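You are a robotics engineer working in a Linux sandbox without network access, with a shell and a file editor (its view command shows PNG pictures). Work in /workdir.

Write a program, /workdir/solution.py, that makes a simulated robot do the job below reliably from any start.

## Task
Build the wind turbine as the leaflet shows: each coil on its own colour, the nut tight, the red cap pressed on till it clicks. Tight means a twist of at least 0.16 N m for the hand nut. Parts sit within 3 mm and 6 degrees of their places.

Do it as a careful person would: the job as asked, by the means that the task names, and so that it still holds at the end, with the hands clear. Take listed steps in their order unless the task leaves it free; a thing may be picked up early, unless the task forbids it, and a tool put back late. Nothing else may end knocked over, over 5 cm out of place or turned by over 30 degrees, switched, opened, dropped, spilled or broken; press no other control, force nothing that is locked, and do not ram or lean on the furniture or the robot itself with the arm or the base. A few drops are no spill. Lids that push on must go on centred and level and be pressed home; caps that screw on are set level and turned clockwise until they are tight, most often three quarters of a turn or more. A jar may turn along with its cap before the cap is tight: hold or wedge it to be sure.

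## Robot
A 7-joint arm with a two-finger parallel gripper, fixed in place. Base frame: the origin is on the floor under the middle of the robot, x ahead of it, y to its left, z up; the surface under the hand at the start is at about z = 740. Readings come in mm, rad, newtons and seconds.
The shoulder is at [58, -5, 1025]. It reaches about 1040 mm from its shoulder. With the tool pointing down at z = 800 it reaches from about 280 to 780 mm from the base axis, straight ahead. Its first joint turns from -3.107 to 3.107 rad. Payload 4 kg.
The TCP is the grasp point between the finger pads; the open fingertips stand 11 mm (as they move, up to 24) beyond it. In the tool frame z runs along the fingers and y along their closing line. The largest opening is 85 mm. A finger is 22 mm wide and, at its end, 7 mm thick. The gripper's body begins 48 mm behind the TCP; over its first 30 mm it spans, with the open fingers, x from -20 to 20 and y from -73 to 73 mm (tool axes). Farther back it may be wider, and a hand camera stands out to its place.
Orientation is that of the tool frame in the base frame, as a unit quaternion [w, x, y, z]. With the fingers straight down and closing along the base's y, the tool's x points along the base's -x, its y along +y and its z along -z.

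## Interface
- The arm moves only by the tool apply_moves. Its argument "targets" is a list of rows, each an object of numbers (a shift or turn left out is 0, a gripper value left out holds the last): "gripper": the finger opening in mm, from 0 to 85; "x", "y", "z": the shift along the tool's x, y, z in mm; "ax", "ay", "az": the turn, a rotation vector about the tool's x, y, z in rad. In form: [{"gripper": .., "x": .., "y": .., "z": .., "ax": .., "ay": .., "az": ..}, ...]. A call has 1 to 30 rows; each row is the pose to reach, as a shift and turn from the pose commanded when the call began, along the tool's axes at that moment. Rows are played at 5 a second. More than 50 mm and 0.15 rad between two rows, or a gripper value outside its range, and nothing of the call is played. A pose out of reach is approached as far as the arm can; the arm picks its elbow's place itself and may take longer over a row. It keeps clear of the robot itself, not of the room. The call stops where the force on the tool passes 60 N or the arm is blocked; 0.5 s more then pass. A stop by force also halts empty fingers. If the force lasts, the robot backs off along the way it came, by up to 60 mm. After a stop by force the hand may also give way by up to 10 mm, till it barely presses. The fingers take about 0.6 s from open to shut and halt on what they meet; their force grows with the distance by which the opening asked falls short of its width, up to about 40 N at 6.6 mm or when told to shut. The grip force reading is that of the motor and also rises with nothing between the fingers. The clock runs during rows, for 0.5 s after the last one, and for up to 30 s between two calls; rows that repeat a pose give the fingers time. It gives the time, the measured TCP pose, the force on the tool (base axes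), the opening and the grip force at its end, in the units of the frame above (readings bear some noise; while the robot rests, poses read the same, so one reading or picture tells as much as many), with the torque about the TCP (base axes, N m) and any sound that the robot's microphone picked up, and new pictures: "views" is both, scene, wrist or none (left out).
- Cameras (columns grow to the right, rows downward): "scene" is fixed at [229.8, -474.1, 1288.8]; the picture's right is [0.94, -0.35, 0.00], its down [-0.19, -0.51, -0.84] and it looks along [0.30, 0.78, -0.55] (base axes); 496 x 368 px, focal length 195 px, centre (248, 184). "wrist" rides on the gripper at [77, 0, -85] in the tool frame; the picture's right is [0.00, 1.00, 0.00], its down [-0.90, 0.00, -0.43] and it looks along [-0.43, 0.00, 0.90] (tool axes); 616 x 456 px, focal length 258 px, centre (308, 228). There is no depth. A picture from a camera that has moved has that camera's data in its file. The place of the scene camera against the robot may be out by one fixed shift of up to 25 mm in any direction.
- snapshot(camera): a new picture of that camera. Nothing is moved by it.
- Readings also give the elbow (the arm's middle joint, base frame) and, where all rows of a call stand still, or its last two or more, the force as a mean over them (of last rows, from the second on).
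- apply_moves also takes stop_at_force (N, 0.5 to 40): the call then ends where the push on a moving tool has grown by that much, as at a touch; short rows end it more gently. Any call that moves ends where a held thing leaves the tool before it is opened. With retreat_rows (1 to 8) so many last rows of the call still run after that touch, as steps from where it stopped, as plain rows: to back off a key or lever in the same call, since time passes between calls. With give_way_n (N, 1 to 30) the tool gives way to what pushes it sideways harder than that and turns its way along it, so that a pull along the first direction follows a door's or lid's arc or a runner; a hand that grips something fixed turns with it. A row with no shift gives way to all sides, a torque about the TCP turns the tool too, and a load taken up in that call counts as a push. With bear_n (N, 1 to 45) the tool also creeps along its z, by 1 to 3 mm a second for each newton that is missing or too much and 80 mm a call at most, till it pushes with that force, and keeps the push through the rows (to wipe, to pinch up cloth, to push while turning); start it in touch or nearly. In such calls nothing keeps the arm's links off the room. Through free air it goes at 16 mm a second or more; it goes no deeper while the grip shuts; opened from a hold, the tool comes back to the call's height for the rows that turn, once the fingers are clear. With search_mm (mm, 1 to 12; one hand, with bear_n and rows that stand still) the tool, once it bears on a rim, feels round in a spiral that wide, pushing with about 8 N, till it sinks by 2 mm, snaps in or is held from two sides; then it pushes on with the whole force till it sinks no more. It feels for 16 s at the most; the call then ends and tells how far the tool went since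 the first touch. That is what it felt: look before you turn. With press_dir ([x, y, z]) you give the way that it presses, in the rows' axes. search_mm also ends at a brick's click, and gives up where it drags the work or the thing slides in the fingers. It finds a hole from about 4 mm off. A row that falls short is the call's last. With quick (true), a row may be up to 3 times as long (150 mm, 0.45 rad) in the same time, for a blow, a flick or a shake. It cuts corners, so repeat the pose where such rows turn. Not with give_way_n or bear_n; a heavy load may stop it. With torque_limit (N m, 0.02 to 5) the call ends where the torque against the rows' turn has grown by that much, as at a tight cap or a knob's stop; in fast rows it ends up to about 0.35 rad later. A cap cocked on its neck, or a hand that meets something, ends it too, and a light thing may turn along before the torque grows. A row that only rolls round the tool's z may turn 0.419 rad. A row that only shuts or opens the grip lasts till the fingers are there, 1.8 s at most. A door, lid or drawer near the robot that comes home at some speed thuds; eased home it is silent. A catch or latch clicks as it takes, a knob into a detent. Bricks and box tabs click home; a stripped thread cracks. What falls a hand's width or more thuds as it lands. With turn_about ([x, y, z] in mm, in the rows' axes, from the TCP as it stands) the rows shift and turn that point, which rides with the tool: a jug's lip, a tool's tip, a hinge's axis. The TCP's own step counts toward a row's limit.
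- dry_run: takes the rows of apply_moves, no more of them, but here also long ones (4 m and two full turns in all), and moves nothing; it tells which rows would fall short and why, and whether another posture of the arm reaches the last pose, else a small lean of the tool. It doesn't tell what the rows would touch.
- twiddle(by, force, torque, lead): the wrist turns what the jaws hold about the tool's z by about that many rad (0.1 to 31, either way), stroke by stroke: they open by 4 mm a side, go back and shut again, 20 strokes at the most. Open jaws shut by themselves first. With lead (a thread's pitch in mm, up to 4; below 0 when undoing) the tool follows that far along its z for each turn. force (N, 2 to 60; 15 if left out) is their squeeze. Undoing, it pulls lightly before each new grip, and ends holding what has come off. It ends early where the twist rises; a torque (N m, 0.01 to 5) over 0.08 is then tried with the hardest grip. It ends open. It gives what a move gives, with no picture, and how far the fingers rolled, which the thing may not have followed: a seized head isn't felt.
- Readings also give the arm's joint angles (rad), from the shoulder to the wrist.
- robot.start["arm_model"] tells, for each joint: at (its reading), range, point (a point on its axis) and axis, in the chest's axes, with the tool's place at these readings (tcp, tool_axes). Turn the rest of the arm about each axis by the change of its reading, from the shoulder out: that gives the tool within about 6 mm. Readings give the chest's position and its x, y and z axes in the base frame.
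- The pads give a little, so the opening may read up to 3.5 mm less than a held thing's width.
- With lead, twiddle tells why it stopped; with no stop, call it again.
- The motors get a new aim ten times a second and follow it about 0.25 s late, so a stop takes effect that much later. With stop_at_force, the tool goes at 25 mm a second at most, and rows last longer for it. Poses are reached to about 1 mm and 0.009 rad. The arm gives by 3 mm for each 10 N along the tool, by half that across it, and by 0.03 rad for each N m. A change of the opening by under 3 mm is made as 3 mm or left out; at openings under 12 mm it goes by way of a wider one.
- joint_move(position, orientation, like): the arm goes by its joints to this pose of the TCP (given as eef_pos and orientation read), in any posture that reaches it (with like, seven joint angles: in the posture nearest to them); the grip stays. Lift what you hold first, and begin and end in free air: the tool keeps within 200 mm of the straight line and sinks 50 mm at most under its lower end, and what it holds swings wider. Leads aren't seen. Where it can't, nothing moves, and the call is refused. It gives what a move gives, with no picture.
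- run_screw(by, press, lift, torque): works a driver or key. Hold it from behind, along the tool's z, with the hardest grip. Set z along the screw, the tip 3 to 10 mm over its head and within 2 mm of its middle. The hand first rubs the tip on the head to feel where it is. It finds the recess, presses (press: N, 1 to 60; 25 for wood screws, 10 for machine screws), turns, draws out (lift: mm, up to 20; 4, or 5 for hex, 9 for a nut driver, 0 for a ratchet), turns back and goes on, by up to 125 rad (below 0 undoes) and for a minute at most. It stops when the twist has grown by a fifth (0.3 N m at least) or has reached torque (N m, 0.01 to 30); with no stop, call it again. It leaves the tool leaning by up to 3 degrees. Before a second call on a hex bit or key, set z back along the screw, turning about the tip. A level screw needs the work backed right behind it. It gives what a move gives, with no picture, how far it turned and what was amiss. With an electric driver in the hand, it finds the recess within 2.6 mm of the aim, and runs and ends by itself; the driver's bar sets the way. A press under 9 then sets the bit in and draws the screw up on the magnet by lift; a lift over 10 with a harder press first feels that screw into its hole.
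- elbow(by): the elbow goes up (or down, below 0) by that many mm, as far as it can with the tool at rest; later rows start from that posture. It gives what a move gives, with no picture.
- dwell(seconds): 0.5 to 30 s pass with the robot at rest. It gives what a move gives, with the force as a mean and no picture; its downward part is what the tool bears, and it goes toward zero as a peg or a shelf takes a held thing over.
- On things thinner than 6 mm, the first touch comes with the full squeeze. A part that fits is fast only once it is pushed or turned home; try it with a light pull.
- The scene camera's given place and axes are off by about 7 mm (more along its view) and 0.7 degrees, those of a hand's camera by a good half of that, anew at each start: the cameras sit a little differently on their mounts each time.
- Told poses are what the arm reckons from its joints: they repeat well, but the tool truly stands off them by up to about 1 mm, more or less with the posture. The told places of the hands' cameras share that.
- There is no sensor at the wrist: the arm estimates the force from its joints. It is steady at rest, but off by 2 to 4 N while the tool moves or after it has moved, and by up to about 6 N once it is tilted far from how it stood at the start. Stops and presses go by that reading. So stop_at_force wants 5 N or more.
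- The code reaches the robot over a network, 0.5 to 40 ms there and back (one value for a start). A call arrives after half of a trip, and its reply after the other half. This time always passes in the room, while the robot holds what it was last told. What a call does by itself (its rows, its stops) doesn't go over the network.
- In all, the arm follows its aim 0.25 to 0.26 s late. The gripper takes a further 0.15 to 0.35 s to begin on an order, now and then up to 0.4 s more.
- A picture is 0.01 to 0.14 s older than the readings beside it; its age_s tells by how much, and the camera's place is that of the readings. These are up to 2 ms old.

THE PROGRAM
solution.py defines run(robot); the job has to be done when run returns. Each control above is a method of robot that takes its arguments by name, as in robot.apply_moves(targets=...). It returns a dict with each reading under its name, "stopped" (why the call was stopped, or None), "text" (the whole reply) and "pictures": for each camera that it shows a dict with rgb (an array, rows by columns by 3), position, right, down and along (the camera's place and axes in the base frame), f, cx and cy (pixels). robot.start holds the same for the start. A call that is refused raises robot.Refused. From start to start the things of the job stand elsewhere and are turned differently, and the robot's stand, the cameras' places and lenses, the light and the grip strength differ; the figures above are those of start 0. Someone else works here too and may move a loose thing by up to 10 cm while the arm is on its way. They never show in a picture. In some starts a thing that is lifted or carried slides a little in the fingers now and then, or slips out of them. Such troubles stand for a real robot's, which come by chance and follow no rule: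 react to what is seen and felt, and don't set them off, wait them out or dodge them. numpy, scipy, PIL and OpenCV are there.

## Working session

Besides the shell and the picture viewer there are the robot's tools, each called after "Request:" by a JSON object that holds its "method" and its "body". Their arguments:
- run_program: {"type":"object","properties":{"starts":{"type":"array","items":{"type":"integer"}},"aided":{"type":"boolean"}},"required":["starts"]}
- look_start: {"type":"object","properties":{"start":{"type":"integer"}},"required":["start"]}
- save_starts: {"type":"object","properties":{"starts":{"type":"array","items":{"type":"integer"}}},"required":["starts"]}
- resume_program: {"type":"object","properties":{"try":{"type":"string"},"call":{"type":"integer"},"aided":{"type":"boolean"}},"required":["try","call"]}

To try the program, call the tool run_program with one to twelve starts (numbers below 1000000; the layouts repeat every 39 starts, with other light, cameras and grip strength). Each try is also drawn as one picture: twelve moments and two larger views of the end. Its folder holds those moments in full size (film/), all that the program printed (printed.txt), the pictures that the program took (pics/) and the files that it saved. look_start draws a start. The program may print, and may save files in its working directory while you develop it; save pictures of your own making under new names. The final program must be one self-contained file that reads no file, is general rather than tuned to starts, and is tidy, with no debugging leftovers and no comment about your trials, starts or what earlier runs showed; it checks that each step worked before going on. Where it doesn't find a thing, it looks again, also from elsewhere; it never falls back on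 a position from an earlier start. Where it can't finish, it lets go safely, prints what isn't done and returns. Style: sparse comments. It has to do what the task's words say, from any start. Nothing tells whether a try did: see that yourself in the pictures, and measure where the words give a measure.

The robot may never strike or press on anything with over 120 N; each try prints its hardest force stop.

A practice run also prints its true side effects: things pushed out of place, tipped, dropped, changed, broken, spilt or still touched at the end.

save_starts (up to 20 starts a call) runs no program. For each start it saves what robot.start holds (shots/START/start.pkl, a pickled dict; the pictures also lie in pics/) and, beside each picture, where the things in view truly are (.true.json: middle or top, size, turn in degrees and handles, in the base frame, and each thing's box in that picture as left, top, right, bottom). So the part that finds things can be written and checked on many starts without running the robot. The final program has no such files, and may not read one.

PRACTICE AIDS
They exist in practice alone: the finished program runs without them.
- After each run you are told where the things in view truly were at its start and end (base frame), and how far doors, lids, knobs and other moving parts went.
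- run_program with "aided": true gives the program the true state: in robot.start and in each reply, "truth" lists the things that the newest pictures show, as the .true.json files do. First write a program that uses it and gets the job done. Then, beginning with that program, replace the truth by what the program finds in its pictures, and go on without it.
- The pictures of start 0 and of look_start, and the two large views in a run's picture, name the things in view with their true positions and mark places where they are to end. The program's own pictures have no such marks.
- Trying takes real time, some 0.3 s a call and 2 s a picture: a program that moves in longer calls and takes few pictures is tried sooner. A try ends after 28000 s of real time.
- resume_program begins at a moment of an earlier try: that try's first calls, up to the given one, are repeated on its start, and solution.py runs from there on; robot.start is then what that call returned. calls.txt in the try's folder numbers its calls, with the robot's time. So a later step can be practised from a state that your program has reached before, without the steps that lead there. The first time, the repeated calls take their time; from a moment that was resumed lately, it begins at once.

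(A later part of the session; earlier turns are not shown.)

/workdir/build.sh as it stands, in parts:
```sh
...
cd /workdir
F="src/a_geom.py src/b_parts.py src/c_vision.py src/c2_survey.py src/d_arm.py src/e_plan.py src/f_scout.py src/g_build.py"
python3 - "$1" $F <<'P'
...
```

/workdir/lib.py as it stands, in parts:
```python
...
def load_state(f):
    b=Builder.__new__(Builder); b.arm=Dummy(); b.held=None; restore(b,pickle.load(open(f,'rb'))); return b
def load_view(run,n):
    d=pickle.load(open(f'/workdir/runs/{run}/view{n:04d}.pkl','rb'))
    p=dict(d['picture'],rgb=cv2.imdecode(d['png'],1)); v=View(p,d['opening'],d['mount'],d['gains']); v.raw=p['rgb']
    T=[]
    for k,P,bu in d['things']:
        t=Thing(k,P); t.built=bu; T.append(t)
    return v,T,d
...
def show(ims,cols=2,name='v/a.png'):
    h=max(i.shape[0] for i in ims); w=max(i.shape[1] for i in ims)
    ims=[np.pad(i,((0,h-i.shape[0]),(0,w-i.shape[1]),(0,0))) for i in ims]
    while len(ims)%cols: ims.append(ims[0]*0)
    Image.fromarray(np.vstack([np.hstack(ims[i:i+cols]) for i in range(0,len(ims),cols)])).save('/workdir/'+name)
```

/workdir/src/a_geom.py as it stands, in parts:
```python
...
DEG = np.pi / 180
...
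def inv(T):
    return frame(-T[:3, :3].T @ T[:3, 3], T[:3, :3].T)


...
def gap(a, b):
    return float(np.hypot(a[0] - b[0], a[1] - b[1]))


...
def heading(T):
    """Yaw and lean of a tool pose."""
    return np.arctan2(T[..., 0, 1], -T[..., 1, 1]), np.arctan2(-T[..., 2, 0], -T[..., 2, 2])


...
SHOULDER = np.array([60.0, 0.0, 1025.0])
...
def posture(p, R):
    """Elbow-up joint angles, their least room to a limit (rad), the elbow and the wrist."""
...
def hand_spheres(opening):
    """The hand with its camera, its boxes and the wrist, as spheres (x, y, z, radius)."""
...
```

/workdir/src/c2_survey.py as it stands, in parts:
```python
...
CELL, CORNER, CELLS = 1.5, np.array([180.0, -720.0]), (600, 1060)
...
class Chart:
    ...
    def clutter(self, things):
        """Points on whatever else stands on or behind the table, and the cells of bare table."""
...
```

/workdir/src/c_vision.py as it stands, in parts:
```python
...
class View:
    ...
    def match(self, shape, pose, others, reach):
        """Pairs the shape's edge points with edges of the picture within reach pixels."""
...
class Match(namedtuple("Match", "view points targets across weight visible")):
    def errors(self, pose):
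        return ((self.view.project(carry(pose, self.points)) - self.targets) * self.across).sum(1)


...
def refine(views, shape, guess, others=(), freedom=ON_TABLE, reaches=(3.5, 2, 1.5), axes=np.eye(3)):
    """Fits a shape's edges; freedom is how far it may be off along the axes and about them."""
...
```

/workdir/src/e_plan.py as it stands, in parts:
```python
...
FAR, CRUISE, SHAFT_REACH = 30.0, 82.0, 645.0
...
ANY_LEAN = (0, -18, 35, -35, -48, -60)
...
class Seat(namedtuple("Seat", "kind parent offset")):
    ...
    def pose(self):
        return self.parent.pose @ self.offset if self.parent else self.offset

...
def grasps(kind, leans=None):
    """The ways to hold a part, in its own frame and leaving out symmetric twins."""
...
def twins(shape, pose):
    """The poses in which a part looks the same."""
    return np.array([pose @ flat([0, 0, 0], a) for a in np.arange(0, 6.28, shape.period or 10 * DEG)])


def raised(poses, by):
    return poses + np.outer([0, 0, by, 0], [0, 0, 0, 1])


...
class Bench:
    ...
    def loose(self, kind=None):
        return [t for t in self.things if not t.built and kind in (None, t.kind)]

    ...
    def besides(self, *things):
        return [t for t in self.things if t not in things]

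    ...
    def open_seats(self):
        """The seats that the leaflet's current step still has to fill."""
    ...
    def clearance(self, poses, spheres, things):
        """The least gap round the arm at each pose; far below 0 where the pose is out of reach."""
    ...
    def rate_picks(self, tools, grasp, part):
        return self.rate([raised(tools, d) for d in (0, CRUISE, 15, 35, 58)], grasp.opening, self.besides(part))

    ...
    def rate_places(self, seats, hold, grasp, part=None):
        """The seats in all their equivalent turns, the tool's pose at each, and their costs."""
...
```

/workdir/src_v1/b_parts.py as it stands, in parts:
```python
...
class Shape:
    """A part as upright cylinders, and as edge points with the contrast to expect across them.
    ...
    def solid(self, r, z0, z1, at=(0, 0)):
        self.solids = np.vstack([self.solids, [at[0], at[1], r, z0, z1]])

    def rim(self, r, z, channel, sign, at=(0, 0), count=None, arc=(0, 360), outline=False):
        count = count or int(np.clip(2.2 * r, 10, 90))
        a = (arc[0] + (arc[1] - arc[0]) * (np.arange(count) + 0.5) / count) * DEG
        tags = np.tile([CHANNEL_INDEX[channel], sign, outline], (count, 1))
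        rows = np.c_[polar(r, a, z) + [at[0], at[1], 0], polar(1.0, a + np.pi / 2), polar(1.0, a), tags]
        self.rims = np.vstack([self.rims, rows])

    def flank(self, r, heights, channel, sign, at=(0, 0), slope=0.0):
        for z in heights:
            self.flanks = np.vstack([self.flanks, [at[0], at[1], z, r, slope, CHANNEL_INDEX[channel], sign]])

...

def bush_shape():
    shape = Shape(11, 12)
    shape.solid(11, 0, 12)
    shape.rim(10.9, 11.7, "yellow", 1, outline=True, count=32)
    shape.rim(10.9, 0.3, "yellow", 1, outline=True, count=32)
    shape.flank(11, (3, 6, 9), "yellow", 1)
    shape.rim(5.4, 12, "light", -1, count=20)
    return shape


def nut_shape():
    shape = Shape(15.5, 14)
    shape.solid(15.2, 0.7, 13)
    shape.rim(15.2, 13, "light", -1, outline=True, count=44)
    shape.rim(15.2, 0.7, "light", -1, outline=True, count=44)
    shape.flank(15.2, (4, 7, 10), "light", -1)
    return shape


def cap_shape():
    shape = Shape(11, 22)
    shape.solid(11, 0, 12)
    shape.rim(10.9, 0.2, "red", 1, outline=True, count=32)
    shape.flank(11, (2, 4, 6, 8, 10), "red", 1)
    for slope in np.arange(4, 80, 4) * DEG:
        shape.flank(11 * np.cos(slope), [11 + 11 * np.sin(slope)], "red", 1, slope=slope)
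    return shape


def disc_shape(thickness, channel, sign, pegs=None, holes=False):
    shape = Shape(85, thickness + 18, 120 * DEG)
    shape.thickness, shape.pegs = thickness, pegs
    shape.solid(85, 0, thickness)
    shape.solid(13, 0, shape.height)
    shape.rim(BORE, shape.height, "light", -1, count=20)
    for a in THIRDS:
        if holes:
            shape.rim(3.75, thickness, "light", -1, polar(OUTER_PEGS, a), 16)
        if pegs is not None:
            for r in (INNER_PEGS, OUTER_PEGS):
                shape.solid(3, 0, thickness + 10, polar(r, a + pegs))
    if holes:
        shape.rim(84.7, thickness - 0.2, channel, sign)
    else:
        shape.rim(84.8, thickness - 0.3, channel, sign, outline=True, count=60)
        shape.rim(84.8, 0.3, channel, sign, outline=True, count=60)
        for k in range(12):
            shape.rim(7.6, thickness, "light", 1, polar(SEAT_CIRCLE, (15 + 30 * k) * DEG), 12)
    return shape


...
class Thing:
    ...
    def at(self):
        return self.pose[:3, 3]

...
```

View /workdir/v/b.png

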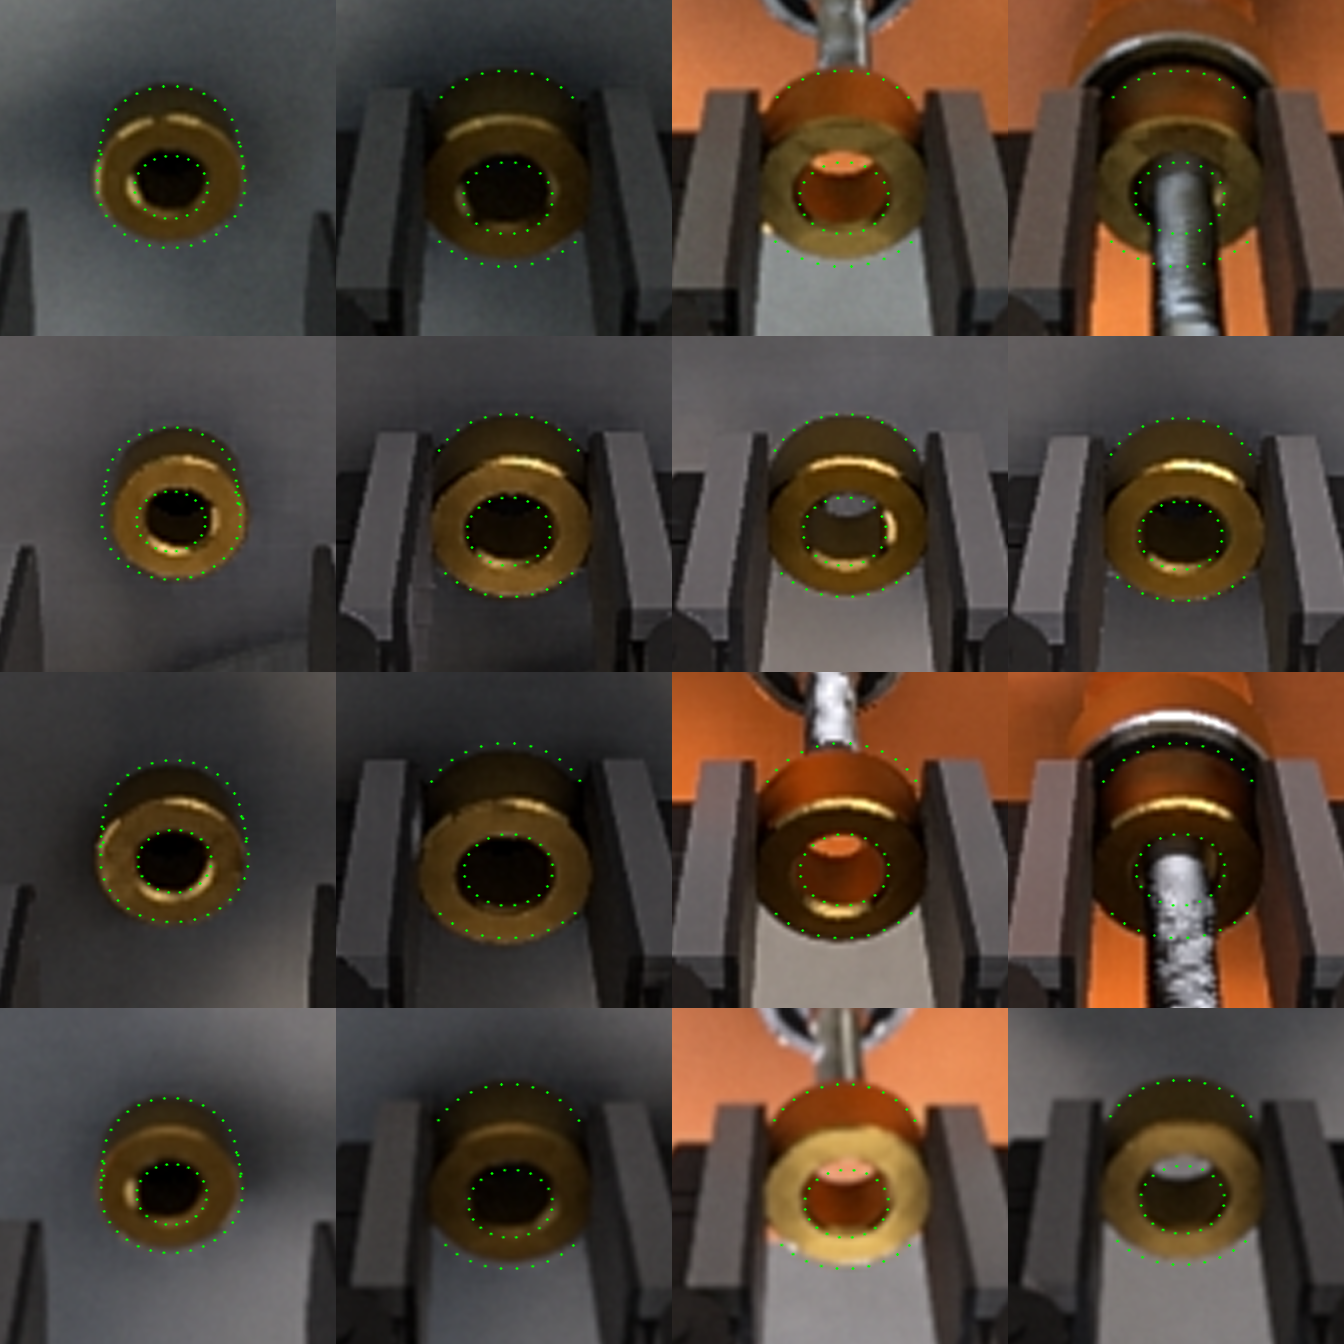

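View /workdir/v/a.png

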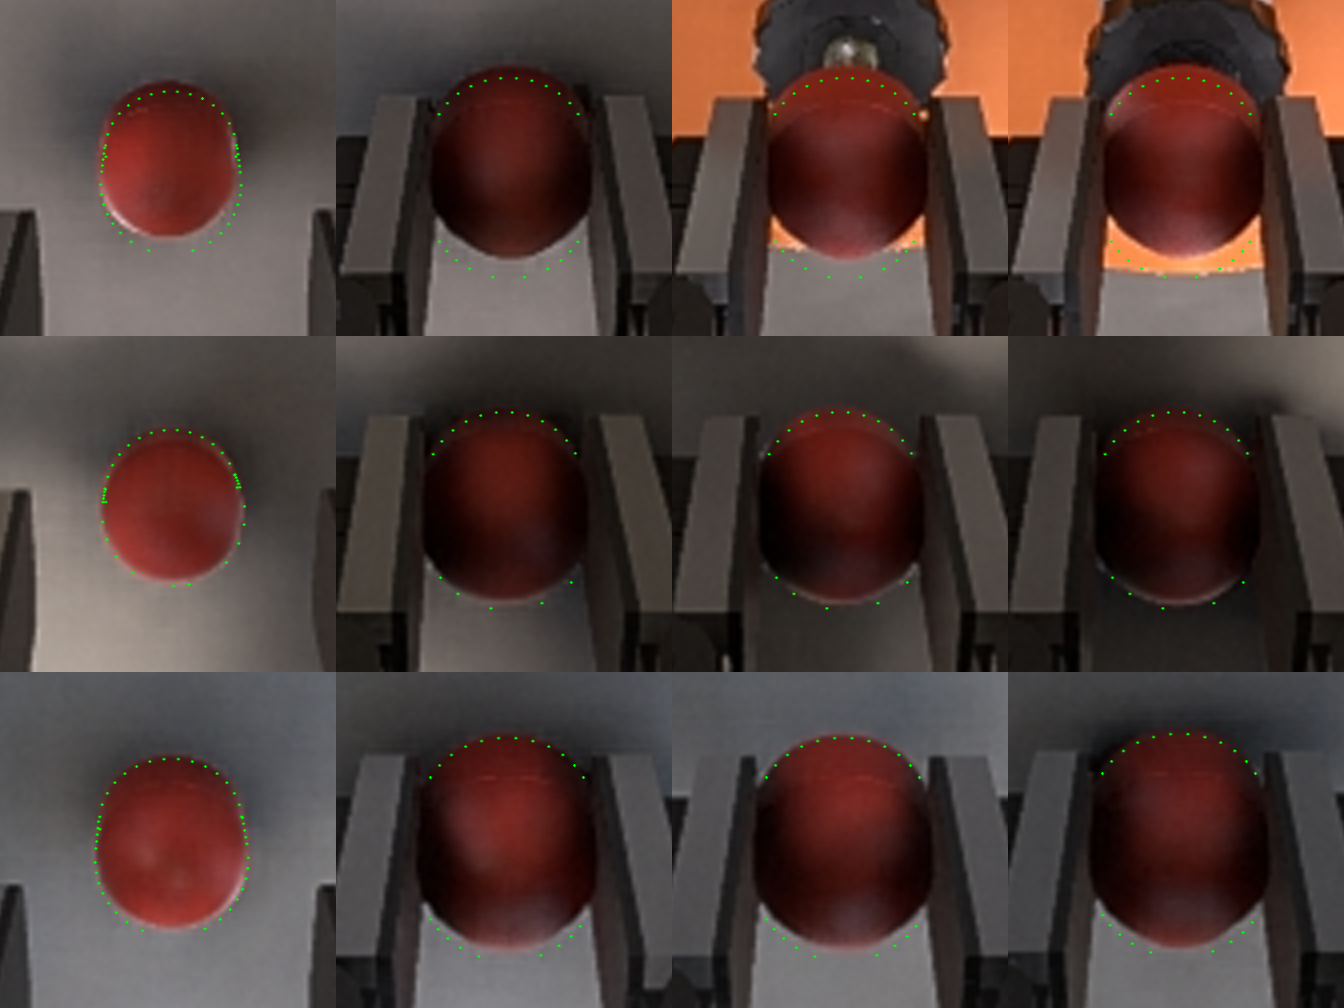

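```bash
cd /workdir; cat > t4.py <<'E'
from lib import *
from scipy.optimize import minimize
kind=sys.argv[1]
seqs=[s for s in pickle.load(open('seqs.pkl','rb')) if s[1]==kind and len(s[2])==2]
data=[]
for run,k,pre,held in seqs:
    vs=[load_view(run,n) for n in pre]; v,T,d=load_view(run,held[0]); h=T[d['held'][0]]
    v2,T2,d2=load_view(run,held[1])
    data.append((run,[x[0] for x in vs],v,v2,h.pose.copy()))
def mk(p):
    if kind=='nut':
        r,z0,z1,rh,zh=p
        s=Shape(15.5,14); s.solid(r,z0,z1)
        s.rim(r,z1,"light",-1,outline=True,count=44); s.rim(r,z0,"light",-1,outline=True,count=44); s.flank(r,(4,7,10),"light",-1)
        s.rim(rh,zh,"light",-1,count=14)
    if kind=='bush':
        r,z0,z1,rh,zh=p
        s=Shape(11,12); s.solid(r,z0,z1)
        s.rim(r,z1,"yellow",1,outline=True,count=32); s.rim(r,z0,"yellow",1,outline=True,count=32); s.flank(r,(3,6,9),"yellow",1)
        s.rim(rh,zh,"light",-1,count=20)
    if kind=='cap':
        r,z0,z1,c=p
        s=Shape(11,22); s.solid(r,z0,z1+1)
        s.rim(r,z0,"red",1,outline=True,count=32); s.flank(r,(2,4,6),"red",1)
        for t in np.arange(2,80,2)*DEG:
            s.flank(r*np.cos(t),[z1+c*np.sin(t)],"red",1,slope=np.arctan2(r*np.sin(t),c*np.cos(t)))
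    return s
def ev(p,verbose=False):
    s=mk(p); tot=0;n=0
    for run,pre,v,v2,P in data:
        a=refine(pre,s,P,(),reaches=(3.5,2,1.5)); b=refine([v],s,P,(),(2,2,0,0,0,0))
        c=refine([v2],s,v2.tool@inv(v.tool)@b.pose,(),(2,2,0,0,0,0))
        for vs,f in ((pre,a),([v],b)):
            for w in vs:
                m=w.match(s,f.pose,(),2.5); e=m.errors(f.pose)
                tot+=(m.weight*np.exp(-e**2/0.8)).sum()/m.visible; n+=1
        if verbose: print(run,'qual %.2f %.2f %.2f'%(a.quality,b.quality,c.quality),'pre',(inv(v.tool)@a.pose)[:3,3],'grip',(inv(v.tool)@b.pose)[:3,3],'hold',(inv(v2.tool)@c.pose)[:3,3])
    return -tot/n
p0={'nut':[15,0.8,12.8,4.1,14],'bush':[10.9,0.6,11.2,5.5,11.8],'cap':[11,0.3,8,14]}[kind]
if len(sys.argv)>2: p0=eval(sys.argv[2]); print(ev(p0,True))
else:
    print(ev(p0,True))
    r=minimize(ev,p0,method='Nelder-Mead',options=dict(maxfev=130,initial_simplex=np.vstack([p0,p0+0.5*np.eye(len(p0))])))
    print(r.x,r.fun); ev(r.x,True)
E
export OMP_NUM_THREADS=1; (timeout 550 python3 t4.py nut > /tmp/n.txt &) ; timeout 270 python3 t4.py bush; timeout 270 python3 t4.py cap; cat /tmp/n.txt
```

```text
013_start3 qual 0.84 0.72 0.48 pre [-0.09 -0.52 26.27] grip [-0.38  0.61 26.27] hold [-0.81  0.82 26.27]
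017_start12 qual 0.79 0.53 0.33 pre [-0.56 -0.54 26.27] grip [-0.82 -0.23 26.27] hold [-0.64  0.11 26.27]
017_start5 qual 0.74 0.60 0.49 pre [ 0.92 -0.48 26.27] grip [ 1.05 -0.21 26.27] hold [ 0.71 -0.87 26.27]
017_start6 qual 0.72 0.73 0.53 pre [ 0.71 -0.76 26.27] grip [ 1.09 -0.04 26.27] hold [ 0.53 -0.09 26.27]
017_start6 qual 0.77 0.81 0.56 pre [-0.1  -0.05 26.27] grip [-0.43 -0.02 26.27] hold [-0.62 -0.08 26.27]
017_start8 qual 0.87 0.69 0.67 pre [ 0.17  1.16 26.27] grip [ 0.04  0.39 26.27] hold [ 0.06  0.12 26.27]
017_start8 qual 0.87 0.86 0.47 pre [ 0.21  0.15 26.27] grip [ 0.87  0.2  26.27] hold [ 0.56 -0.31 26.27]
-0.6169518413699113
[10.7   1.17 11.67  5.35 11.28] -0.6946338950299878
013_start3 qual 0.88 0.75 0.43 pre [-0.12 -0.49 26.27] grip [-0.36  0.29 26.27] hold [-0.45  0.62 26.27]
017_start12 qual 0.80 0.58 0.37 pre [-0.58 -0.51 26.27] grip [-0.76 -0.34 26.27] hold [-0.51 -0.45 26.27]
017_start5 qual 0.80 0.75 0.49 pre [ 0.84 -0.5  26.27] grip [ 1.02 -0.24 26.27] hold [ 0.95 -0.68 26.27]
017_start6 qual 0.78 0.75 0.51 pre [ 0.68 -0.78 26.27] grip [ 1.06  0.02 26.27] hold [ 0.89 -0.03 26.27]
017_start6 qual 0.84 0.61 0.40 pre [-0.11 -0.04 26.27] grip [-0.29  0.03 26.27] hold [-0.08  0.34 26.27]
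017_start8 qual 0.89 0.78 0.75 pre [ 0.22  1.19 26.27] grip [ 0.25  0.32 26.27] hold [ 0.34  0.2  26.27]
017_start8 qual 0.88 0.86 0.39 pre [ 0.26  0.17 26.27] grip [ 0.93  0.25 26.27] hold [ 0.82  0.27 26.27]
015_start3 qual 0.99 0.57 0.93 pre [-0.14 -0.04 26.27] grip [-0.07  0.28 26.27] hold [-0.03  0.33 26.27]
017_start12 qual 1.00 0.56 0.66 pre [-4.99 -0.19 28.35] grip [-4.65 -0.3  28.47] hold [-4.58 -0.35 28.49]
017_start12 qual 0.99 0.62 0.78 pre [-0.42  0.41 26.27] grip [-0.31 -0.47 26.27] hold [-0.26 -0.37 26.27]
017_start14 qual 1.00 0.78 0.84 pre [ 0.34  0.09 26.27] grip [ 0.5   0.01 26.27] hold [ 0.48 -0.08 26.27]
017_start8 qual 1.00 0.68 0.63 pre [ 1.65 -0.6  26.27] grip [ 1.98  0.01 26.27] hold [ 1.98  0.31 26.27]
017_start8 qual 0.96 0.97 0.63 pre [ 0.73 -0.05 26.27] grip [ 1.31  0.37 26.28] hold [ 1.23  0.2  26.28]
-0.7863718441465334
[10.94  0.2   7.71 13.92] -0.8165761584886183
015_start3 qual 0.99 0.59 0.96 pre [-0.29 -0.05 26.27] grip [-0.18  0.38 26.27] hold [-0.28  0.37 26.27]
017_start12 qual 1.00 0.58 0.64 pre [-5.06 -0.19 28.33] grip [-4.74 -0.27 28.44] hold [-4.53 -0.28 28.5 ]
017_start12 qual 0.99 0.61 0.76 pre [-0.57  0.43 26.27] grip [-0.39 -0.32 26.27] hold [-0.4  -0.39 26.27]
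017_start14 qual 1.00 0.83 0.89 pre [ 0.21  0.09 26.27] grip [ 0.34  0.01 26.27] hold [ 0.34 -0.06 26.27]
017_start8 qual 1.00 0.77 0.61 pre [ 1.55 -0.59 26.27] grip [ 1.9   0.19 26.27] hold [ 1.9   0.29 26.27]
017_start8 qual 0.97 0.97 0.65 pre [ 0.61 -0.06 26.27] grip [ 1.09  0.35 26.27] hold [ 1.12  0.25 26.28]
013_start3 qual 0.76 0.53 0.79 pre [-0.43  0.28 25.66] grip [-0.79  0.37 25.66] hold [-0.93  0.29 25.66]
017_start12 qual 0.70 0.42 0.39 pre [ 1.08 -1.2  25.66] grip [ 0.97 -0.2  25.66] hold [ 0.89 -0.22 25.66]
017_start5 qual 0.73 0.49 0.67 pre [ 0.52 -0.22 25.66] grip [ 1.03 -0.03 25.66] hold [ 1.15 -0.17 25.66]
017_start5 qual 0.70 0.63 0.70 pre [ 0.22  0.32 25.66] grip [ 0.72 -0.12 25.66] hold [ 0.66 -0.14 25.66]
017_start5 qual 0.73 0.68 0.73 pre [-1.03  0.27 25.66] grip [-1.2  -0.08 25.66] hold [-1.35 -0.11 25.66]
017_start8 qual 0.76 0.57 0.73 pre [ 0.18  0.28 25.66] grip [-0.08  0.34 25.66] hold [-0.03  0.3  25.66]
017_start8 qual 0.79 0.66 0.72 pre [ 0.91  0.58 25.66] grip [ 1.43  0.22 25.66] hold [ 1.45  0.25 25.66]
-0.5781465299348172
[15.8   3.14 11.06  4.24 12.97] -0.705856882136086
013_start3 qual 0.91 0.55 0.91 pre [-0.73  0.36 25.66] grip [-1.27  0.3  25.66] hold [-1.35  0.29 25.66]
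017_start12 qual 0.89 0.64 0.60 pre [ 0.82 -1.19 25.66] grip [ 0.59 -0.24 25.66] hold [ 0.58 -0.37 25.66]
017_start5 qual 0.87 0.63 0.91 pre [ 0.27 -0.04 25.66] grip [ 0.43 -0.11 25.66] hold [ 0.27 -0.15 25.66]
017_start5 qual 0.84 0.82 1.00 pre [-0.12  0.33 25.66] grip [ 0.   -0.09 25.66] hold [-0.09 -0.07 25.66]
017_start5 qual 0.83 0.72 0.87 pre [-1.26  0.35 25.66] grip [-1.75 -0.02 25.66] hold [-1.83 -0.05 25.66]
017_start8 qual 0.92 0.85 0.88 pre [-0.1   0.29 25.66] grip [-0.5   0.28 25.66] hold [-0.49  0.34 25.66]
017_start8 qual 0.85 0.80 0.91 pre [ 0.65  0.7  25.66] grip [ 0.99  0.3  25.66] hold [ 0.93  0.31 25.66]
```

```bash
cd /workdir; python3 - <<'E'
import re
p='src/b_parts.py'; s=open(p).read()
a=s.index('def bush_shape'); b=s.index('def disc_shape')
s=s[:a]+'''def bush_shape():
    shape = Shape(11, 12)
    shape.solid(10.8, 0.8, 11.7)
    shape.rim(10.7, 11.6, "yellow", 1, outline=True, count=32)
    shape.rim(10.7, 1.0, "yellow", 1, outline=True, count=32)
    shape.flank(10.8, (3, 6, 9), "yellow", 1)
    shape.rim(5.35, 11.3, "light", -1, count=20)
    return shape


def nut_shape():
    shape = Shape(15.5, 14)
    shape.solid(15.7, 2.8, 11.2)
    shape.rim(15.7, 11.2, "light", -1, outline=True, count=44)
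    shape.rim(15.7, 2.8, "light", -1, outline=True, count=44)
    shape.flank(15.7, (4, 7, 10), "light", -1)
    shape.rim(4.24, 13, "light", -1, count=14)
    return shape


def cap_shape():
    shape = Shape(11, 22)
    shape.solid(11, 0, 9)
    shape.solid(7, 9, 18)
    shape.rim(10.9, 0.2, "red", 1, outline=True, count=32)
    shape.flank(11, (2, 4, 6), "red", 1)
    for a in np.arange(2, 80, 2) * DEG:
        shape.flank(11 * np.cos(a), [7.8 + 14 * np.sin(a)], "red", 1, slope=np.arctan(11 / 14 * np.tan(a)))
    return shape


'''+s[b:]
open(p,'w').write(s)
E
ls states | wc -l; grep -n "CHECKPOINT before bush" runs/017_start14/log.txt; ls states | grep -E "^(75[01]|78[01])\."; cat t2.py
```

```text
391
462:[361 751s 3403r] CHECKPOINT before bush
483:[378 781s 3473r] CHECKPOINT before bush
750.8_616_61_1021.pkl
780.9_451_-457_821.pkl
# planning-only dry run over saved layouts
from lib import *
import builtins
import lib; lib.log=lambda *a: None
last=[]; RT=[]
def dry(bench,name):
    t0=time.process_time(); notes=[]; aim=frame([400,0,1040],attitude(0,0)); rows=0; worst=0
    def go(goal,opening,held=None,in_hand=None):
        nonlocal aim,rows
        sp=hand_spheres(round(opening))
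        if held: h=held.shape.spheres(); sp=np.vstack([sp,np.c_[carry(in_hand,h[:,:3]),h[:,3]]])
        last[:]=[bench,aim,goal,sp,bench.besides(held)]
        t=time.process_time(); rows+=len(bench.route(aim,goal,sp,bench.besides(held))); aim=goal; RT.append(time.process_time()-t)
    for it in range(40):
        seats=bench.open_seats()
        if not seats: break
        kind=seats[0].kind; parts=bench.loose(kind); base=bench.things[0]
        try:
            plan=bench.next_plan(seats)
            if isinstance(plan,Pull):
                p=plan; notes.append(f'pull{np.linalg.norm(p[1]):.0f}@{it}'); go(backed(p[0]),30); bench.move_stack(frame(p[1])); aim=shifted(aim,p[1]); continue
            if not plan.seat.parent: notes.append(f'{kind}: move {plan.part.kind} {round(gap(plan.part.at,SHOULDER))} lean {round(heading(plan.tool)[1]/DEG)}')
            part,g,tool,seat=plan
            go(raised(tool,CRUISE),g.opening); go(raised(seat.pose@g.hold,bench.entry_height(seat)),g.width,part,inv(g.hold))
            part.pose=seat.pose; aim=backed(seat.pose@g.hold) if seat.on_shaft else raised(seat.pose@g.hold,50)
            if seat.parent: bench.add_to_stack(part)
        except Trouble as e: notes.append(f'FAIL {kind} {e}'); pickle.dump((last[0].table,last[0].clutter.data,last[1:4],[(t.kind,t.pose,t.built) for t in last[4]]),open(f'v/fail_{name}.pkl','wb')); break
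    try: go(frame([380,0,1070],attitude(0,0)),30)
    except Trouble as e: notes.append('park FAIL')
    print(name,len(bench.stack()),'rows',rows,'cpu',round(time.process_time()-t0),'route',round(sum(RT)),round(max(RT),1),notes,RT.clear() or '',flush=True)
for f in sys.argv[1:]:
    if f.endswith('first.pkl'): dry(load_state(f).bench,f.split('/')[1])
    else:
        out,truth=pickle.load(open(f,'rb'))
        vs=[View(c,o,np.zeros(6),np.ones(3)) for c,o in out]; g=white_balance(vs,740)
        for v in vs: v.tint(g)
        ch=Chart(vs,740); base=ch.find({'base':1},[],0.2)[0]; base.built=True
        m,base.pose,e=calibrate(ch.best_views(base.at,5),base.pose,np.zeros(6),0)
        for v in vs: v.remount(m)
        ch=Chart(vs,740); B=Bench(740); B.things=[base]+ch.find(B.missing([base]),[base]); B.set_clutter(*ch.clutter(B.things))
        b=Dummy(); b.bench=B; b.mount=m; b.gains=g; b.arm=Dummy(); b.arm.aim=b.arm.bias=np.eye(4); b.held=None
        pickle.dump(dump(b),open(f.replace('survey','first'),'wb')); dry(B,f.split('/')[1])
```

```bash
cd /workdir; sed -i 's/    shape.solid(15.7, 2.8, 11.2)/    shape.solid(15.7, 2.8, 11.2)\n    shape.solid(12, 0, 13.3)/' src/b_parts.py; cat > t0.py <<'E'
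from lib import *
b=load_state('states/780.9_451_-457_821.pkl'); B=b.bench
for t in B.things:
    if not t.built or t.kind=='base': print(t.kind,t.at,round(gap(t.at,SHOULDER)))
seats=B.open_seats(); part=B.loose('bush')[0]
for g in grasps('bush',ANY_LEAN):
    tools=twins(part.shape,part.pose)@g.hold
    room=posture(tools[:,:3,3],tools[:,:3,:3])[1]
    r2=posture(raised(tools,CRUISE)[:,:3,3],tools[:,:3,:3])[1]
    cl=B.clearance(tools,hand_spheres(g.opening),B.besides(part))
    print(round(heading(g.hold)[1]/DEG),'pick',B.rate_picks(tools,g,part).min(),'room',room.max().round(2),r2.max().round(2),'clear',cl.max().round(1),'place',B.rate_places(seats,g.hold,g)[2].min())
im=np.dstack([B.bare*120]*3).astype(np.uint8).copy()
for p in B.clutter.data: cv2.circle(im,tuple(((p[:2]-CORNER)/CELL)[::-1].astype(int).tolist()),2,(255,0,0),-1)
for t in B.things: cv2.circle(im,tuple(((t.at[:2]-CORNER)/CELL)[::-1].astype(int).tolist()),int(t.shape.radius/CELL),(0,255,0),1)
sc=np.array(Image.open(sorted(glob.glob('runs/017_start14/film/*'))[-1]).convert('RGB'))
print(sc.shape)
show([im[::-1,::-1],sc],cols=1)
E
python3 t0.py
```

```text
base [639.23 101.3  739.81] 588
cap [ 456.   -456.    739.27] 604
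nut [ 722.4  -337.96  739.27] 744
bush [771.51 159.08 739.27] 729
0 pick inf room -0.08 -0.3 clear -99.0 place 2.0
-18 pick inf room 0.6 0.64 clear -5.0 place 2.0
35 pick inf room 0.62 0.67 clear -4.8 place 2.0
-35 pick inf room 0.62 0.67 clear -4.8 place 2.0
-48 pick inf room 0.67 0.73 clear -4.2 place 2.0
-60 pick inf room 0.67 0.77 clear -3.5 place 2.0
(400, 640, 3)
```

View /workdir/v/a.png

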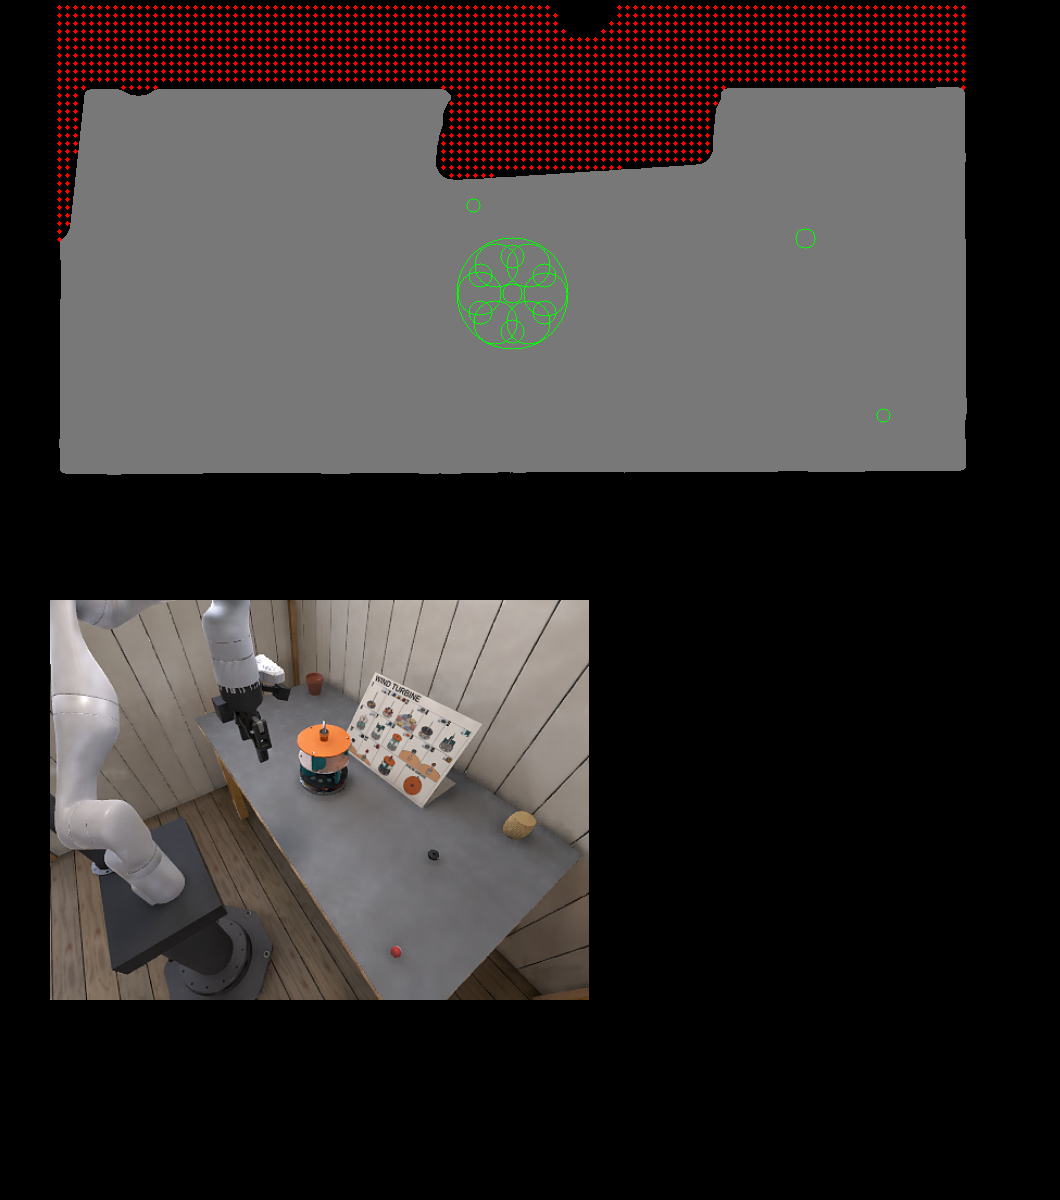

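```bash
cd /workdir; grep -E " pic |travel" runs/017_start9/log.txt | awk '{n=substr($1,2)+0; if((n>=3&&n<=20)||(n>=76&&n<=135))print}' | sed -E 's/pic \[[^]]*\]//; s/ F .*//; s/^\[([0-9]+) [^]]*\]/\1/' | paste - - | cut -c1-150; grep -E "elbow \{" runs/017_start9/replies.txt | cut -c1-20 | tr '\n' ' '
```

```text
3 travel 4 rows to [ 428.53  -44.43 1040.     44.43  -25.  ]	5     q [-1.1  0.1 -0.   1.8 -0.4  1.   1.3]
5 travel 9 rows to [ 310.06   -9.28 1040.      9.28  -25.  ]	7     q [-0.3 -0.3  0.   2.2 -0.2  0.8  0.4]
7 travel 8 rows to [ 365.56   33.17 1040.    -33.17  -25.  ]	9     q [-0.2 -0.1 -1.   2.   0.3  0.9 -1. ]
9 travel 8 rows to [ 544.18   55.78 1040.    -55.78  -25.  ]	11     q [ 0.7  0.6 -0.9  1.4  0.9  1.4 -1.6]
12 travel 7 rows to [ 692.23   40.55 1040.    -40.55  -25.  ]	14     q [ 0.7  0.8 -0.3  0.9  0.5  1.3 -1. ]
14 travel 8 rows to [ 562.74   20.82 1040.    -20.82  -25.  ]	16     q [ 0.2  0.4 -0.3  1.5  0.4  0.9 -0.7]
16 travel 8 rows to [ 528.37   -5.43 1040.      5.43  -25.  ]	18     q [-0.4  0.3 -0.3  1.7  0.1  0.8  0. ]
18 travel 8 rows to [ 605.54  -29.7  1040.     29.7   -25.  ]	20     q [-0.9  0.5 -0.4  1.3 -0.1  1.   0.6]
20 travel 7 rows to [514.62 -10.86 928.    11.16 -25.  ]	76 travel 26 rows to [ 509.9   -48.18 1029.77   48.18  -20.  ]
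78     q [-1.   0.4  0.   1.5 -0.3  1.1  1.2]	78 travel 8 rows to [ 371.62  -23.81 1029.77   23.81  -20.  ]
80     q [-0.7 -0.  -0.1  2.  -0.3  0.9  0.7]	80 travel 7 rows to [ 349.28   13.24 1029.77  -13.24  -20.  ]
82     q [-0.4 -0.1 -0.6  2.1  0.   0.8 -0.3]	82 travel 8 rows to [ 460.11   42.36 1029.77  -42.36  -20.  ]
84     q [ 0.3  0.3 -0.9  1.7  0.6  1.1 -1.3]	84 travel 7 rows to [ 621.29   56.82 1029.77  -56.82  -20.  ]
86     q [ 0.8  0.8 -0.7  1.   0.8  1.5 -1.5]	87 travel 9 rows to [ 640.08   28.97 1029.77  -28.97  -20.  ]
89     q [ 0.6  0.6 -0.   1.1  0.2  1.1 -0.7]	89 travel 7 rows to [ 565.69    8.13 1029.77   -8.13  -20.  ]
91     q [ 0.1  0.4 -0.1  1.5  0.1  0.9 -0.2]	91 travel 7 rows to [ 579.74  -15.   1029.77   15.    -20.  ]
93     q [-0.4  0.4 -0.1  1.4 -0.1  1.   0.3]	93 travel 7 rows to [ 676.76  -34.16 1029.77   34.16  -20.  ]
95     q [-0.7  0.7 -0.1  0.9 -0.2  1.2  0.7]	95 travel 15 rows to [374.57  -1.67 849.23  -8.33  18.  ]
97     q [-0.1  0.6 -0.   1.7 -0.   1.1 -0.1]	99     q [-0.1  0.7 -0.   1.8 -0.   1.  -0.1]
102     q [-0.1  0.8 -0.   1.8 -0.   0.9 -0.1]	103 travel 11 rows to [558.    -5.32 808.66 -44.71  18.  ]
105     q [-0.2  1.   0.1  1.1 -0.3  1.3 -0.5]	108     q [-0.2  1.   0.1  1.1 -0.3  1.3 -0.5]
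111     q [-0.2  1.   0.1  1.1 -0.3  1.4 -0.6]	111 travel 13 rows to [ 466.69  -45.   1034.77   45.    -32.  ]
113     q [-1.6  0.3 -0.6  1.8 -0.4  0.9  1.3]	113 travel 7 rows to [ 347.85  -18.43 1034.77   18.43  -32.  ]
115     q [-1.5 -0.2 -0.7  2.2 -0.8  0.8  1.2]	115 travel 7 rows to [ 347.85   18.43 1034.77  -18.43  -32.  ]
117     q [-1.4 -0.9 -0.8  2.2 -1.   1.3  0.9]	118 travel 7 rows to [ 466.69   45.   1034.77  -45.    -32.  ]
120     q [-1.4 -1.4 -0.7  1.8 -1.3  1.8  0.3]	121 travel 5 rows to [ 599.08   56.58 1034.77  -56.58  -32.  ]
123     q [-1.5 -1.4 -0.9  1.3 -1.4  1.8 -0.3]	124 travel 4 rows to [ 666.03   48.65 1034.77  -48.65  -32.  ]
126     q [-1.7 -1.3 -1.   1.1 -1.5  1.7 -0.3]	127 travel 5 rows to [ 550.     36.87 1034.77  -36.87  -32.  ]
129     q [-1.6 -0.5 -2.1  1.6 -0.2  0.8 -0.5]	130 travel 7 rows to [ 453.54   14.04 1034.77  -14.04  -32.  ]
132     q [-2.2 -0.1 -2.5  2.   0.2  0.6 -0.4]	132 travel 7 rows to [ 453.54  -14.04 1034.77   14.04  -32.  ]
134     q [-2.7 -0.1 -2.2  2.  -0.6  0.7  0.9]	134 travel 7 rows to [ 550.    -36.87 1034.77   36.87  -32.  ]
12 elbow {'by': 200} 25 elbow {'by': 200} 87 elbow {'by': 200} 118 elbow {'by': 200 121 elbow {'by': 200 124 elbow {'by': 200 127 elbow {'by': 200 130 elbow {'by': 200 136 elbow {'by': 200 138 elbow {'by': 200 140 elbow {'by': 200 142 elbow {'by': 200 144 elbow {'by': 200 146 elbow {'by': 200 148 elbow {'by': 200 150 elbow {'by': 200 
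```

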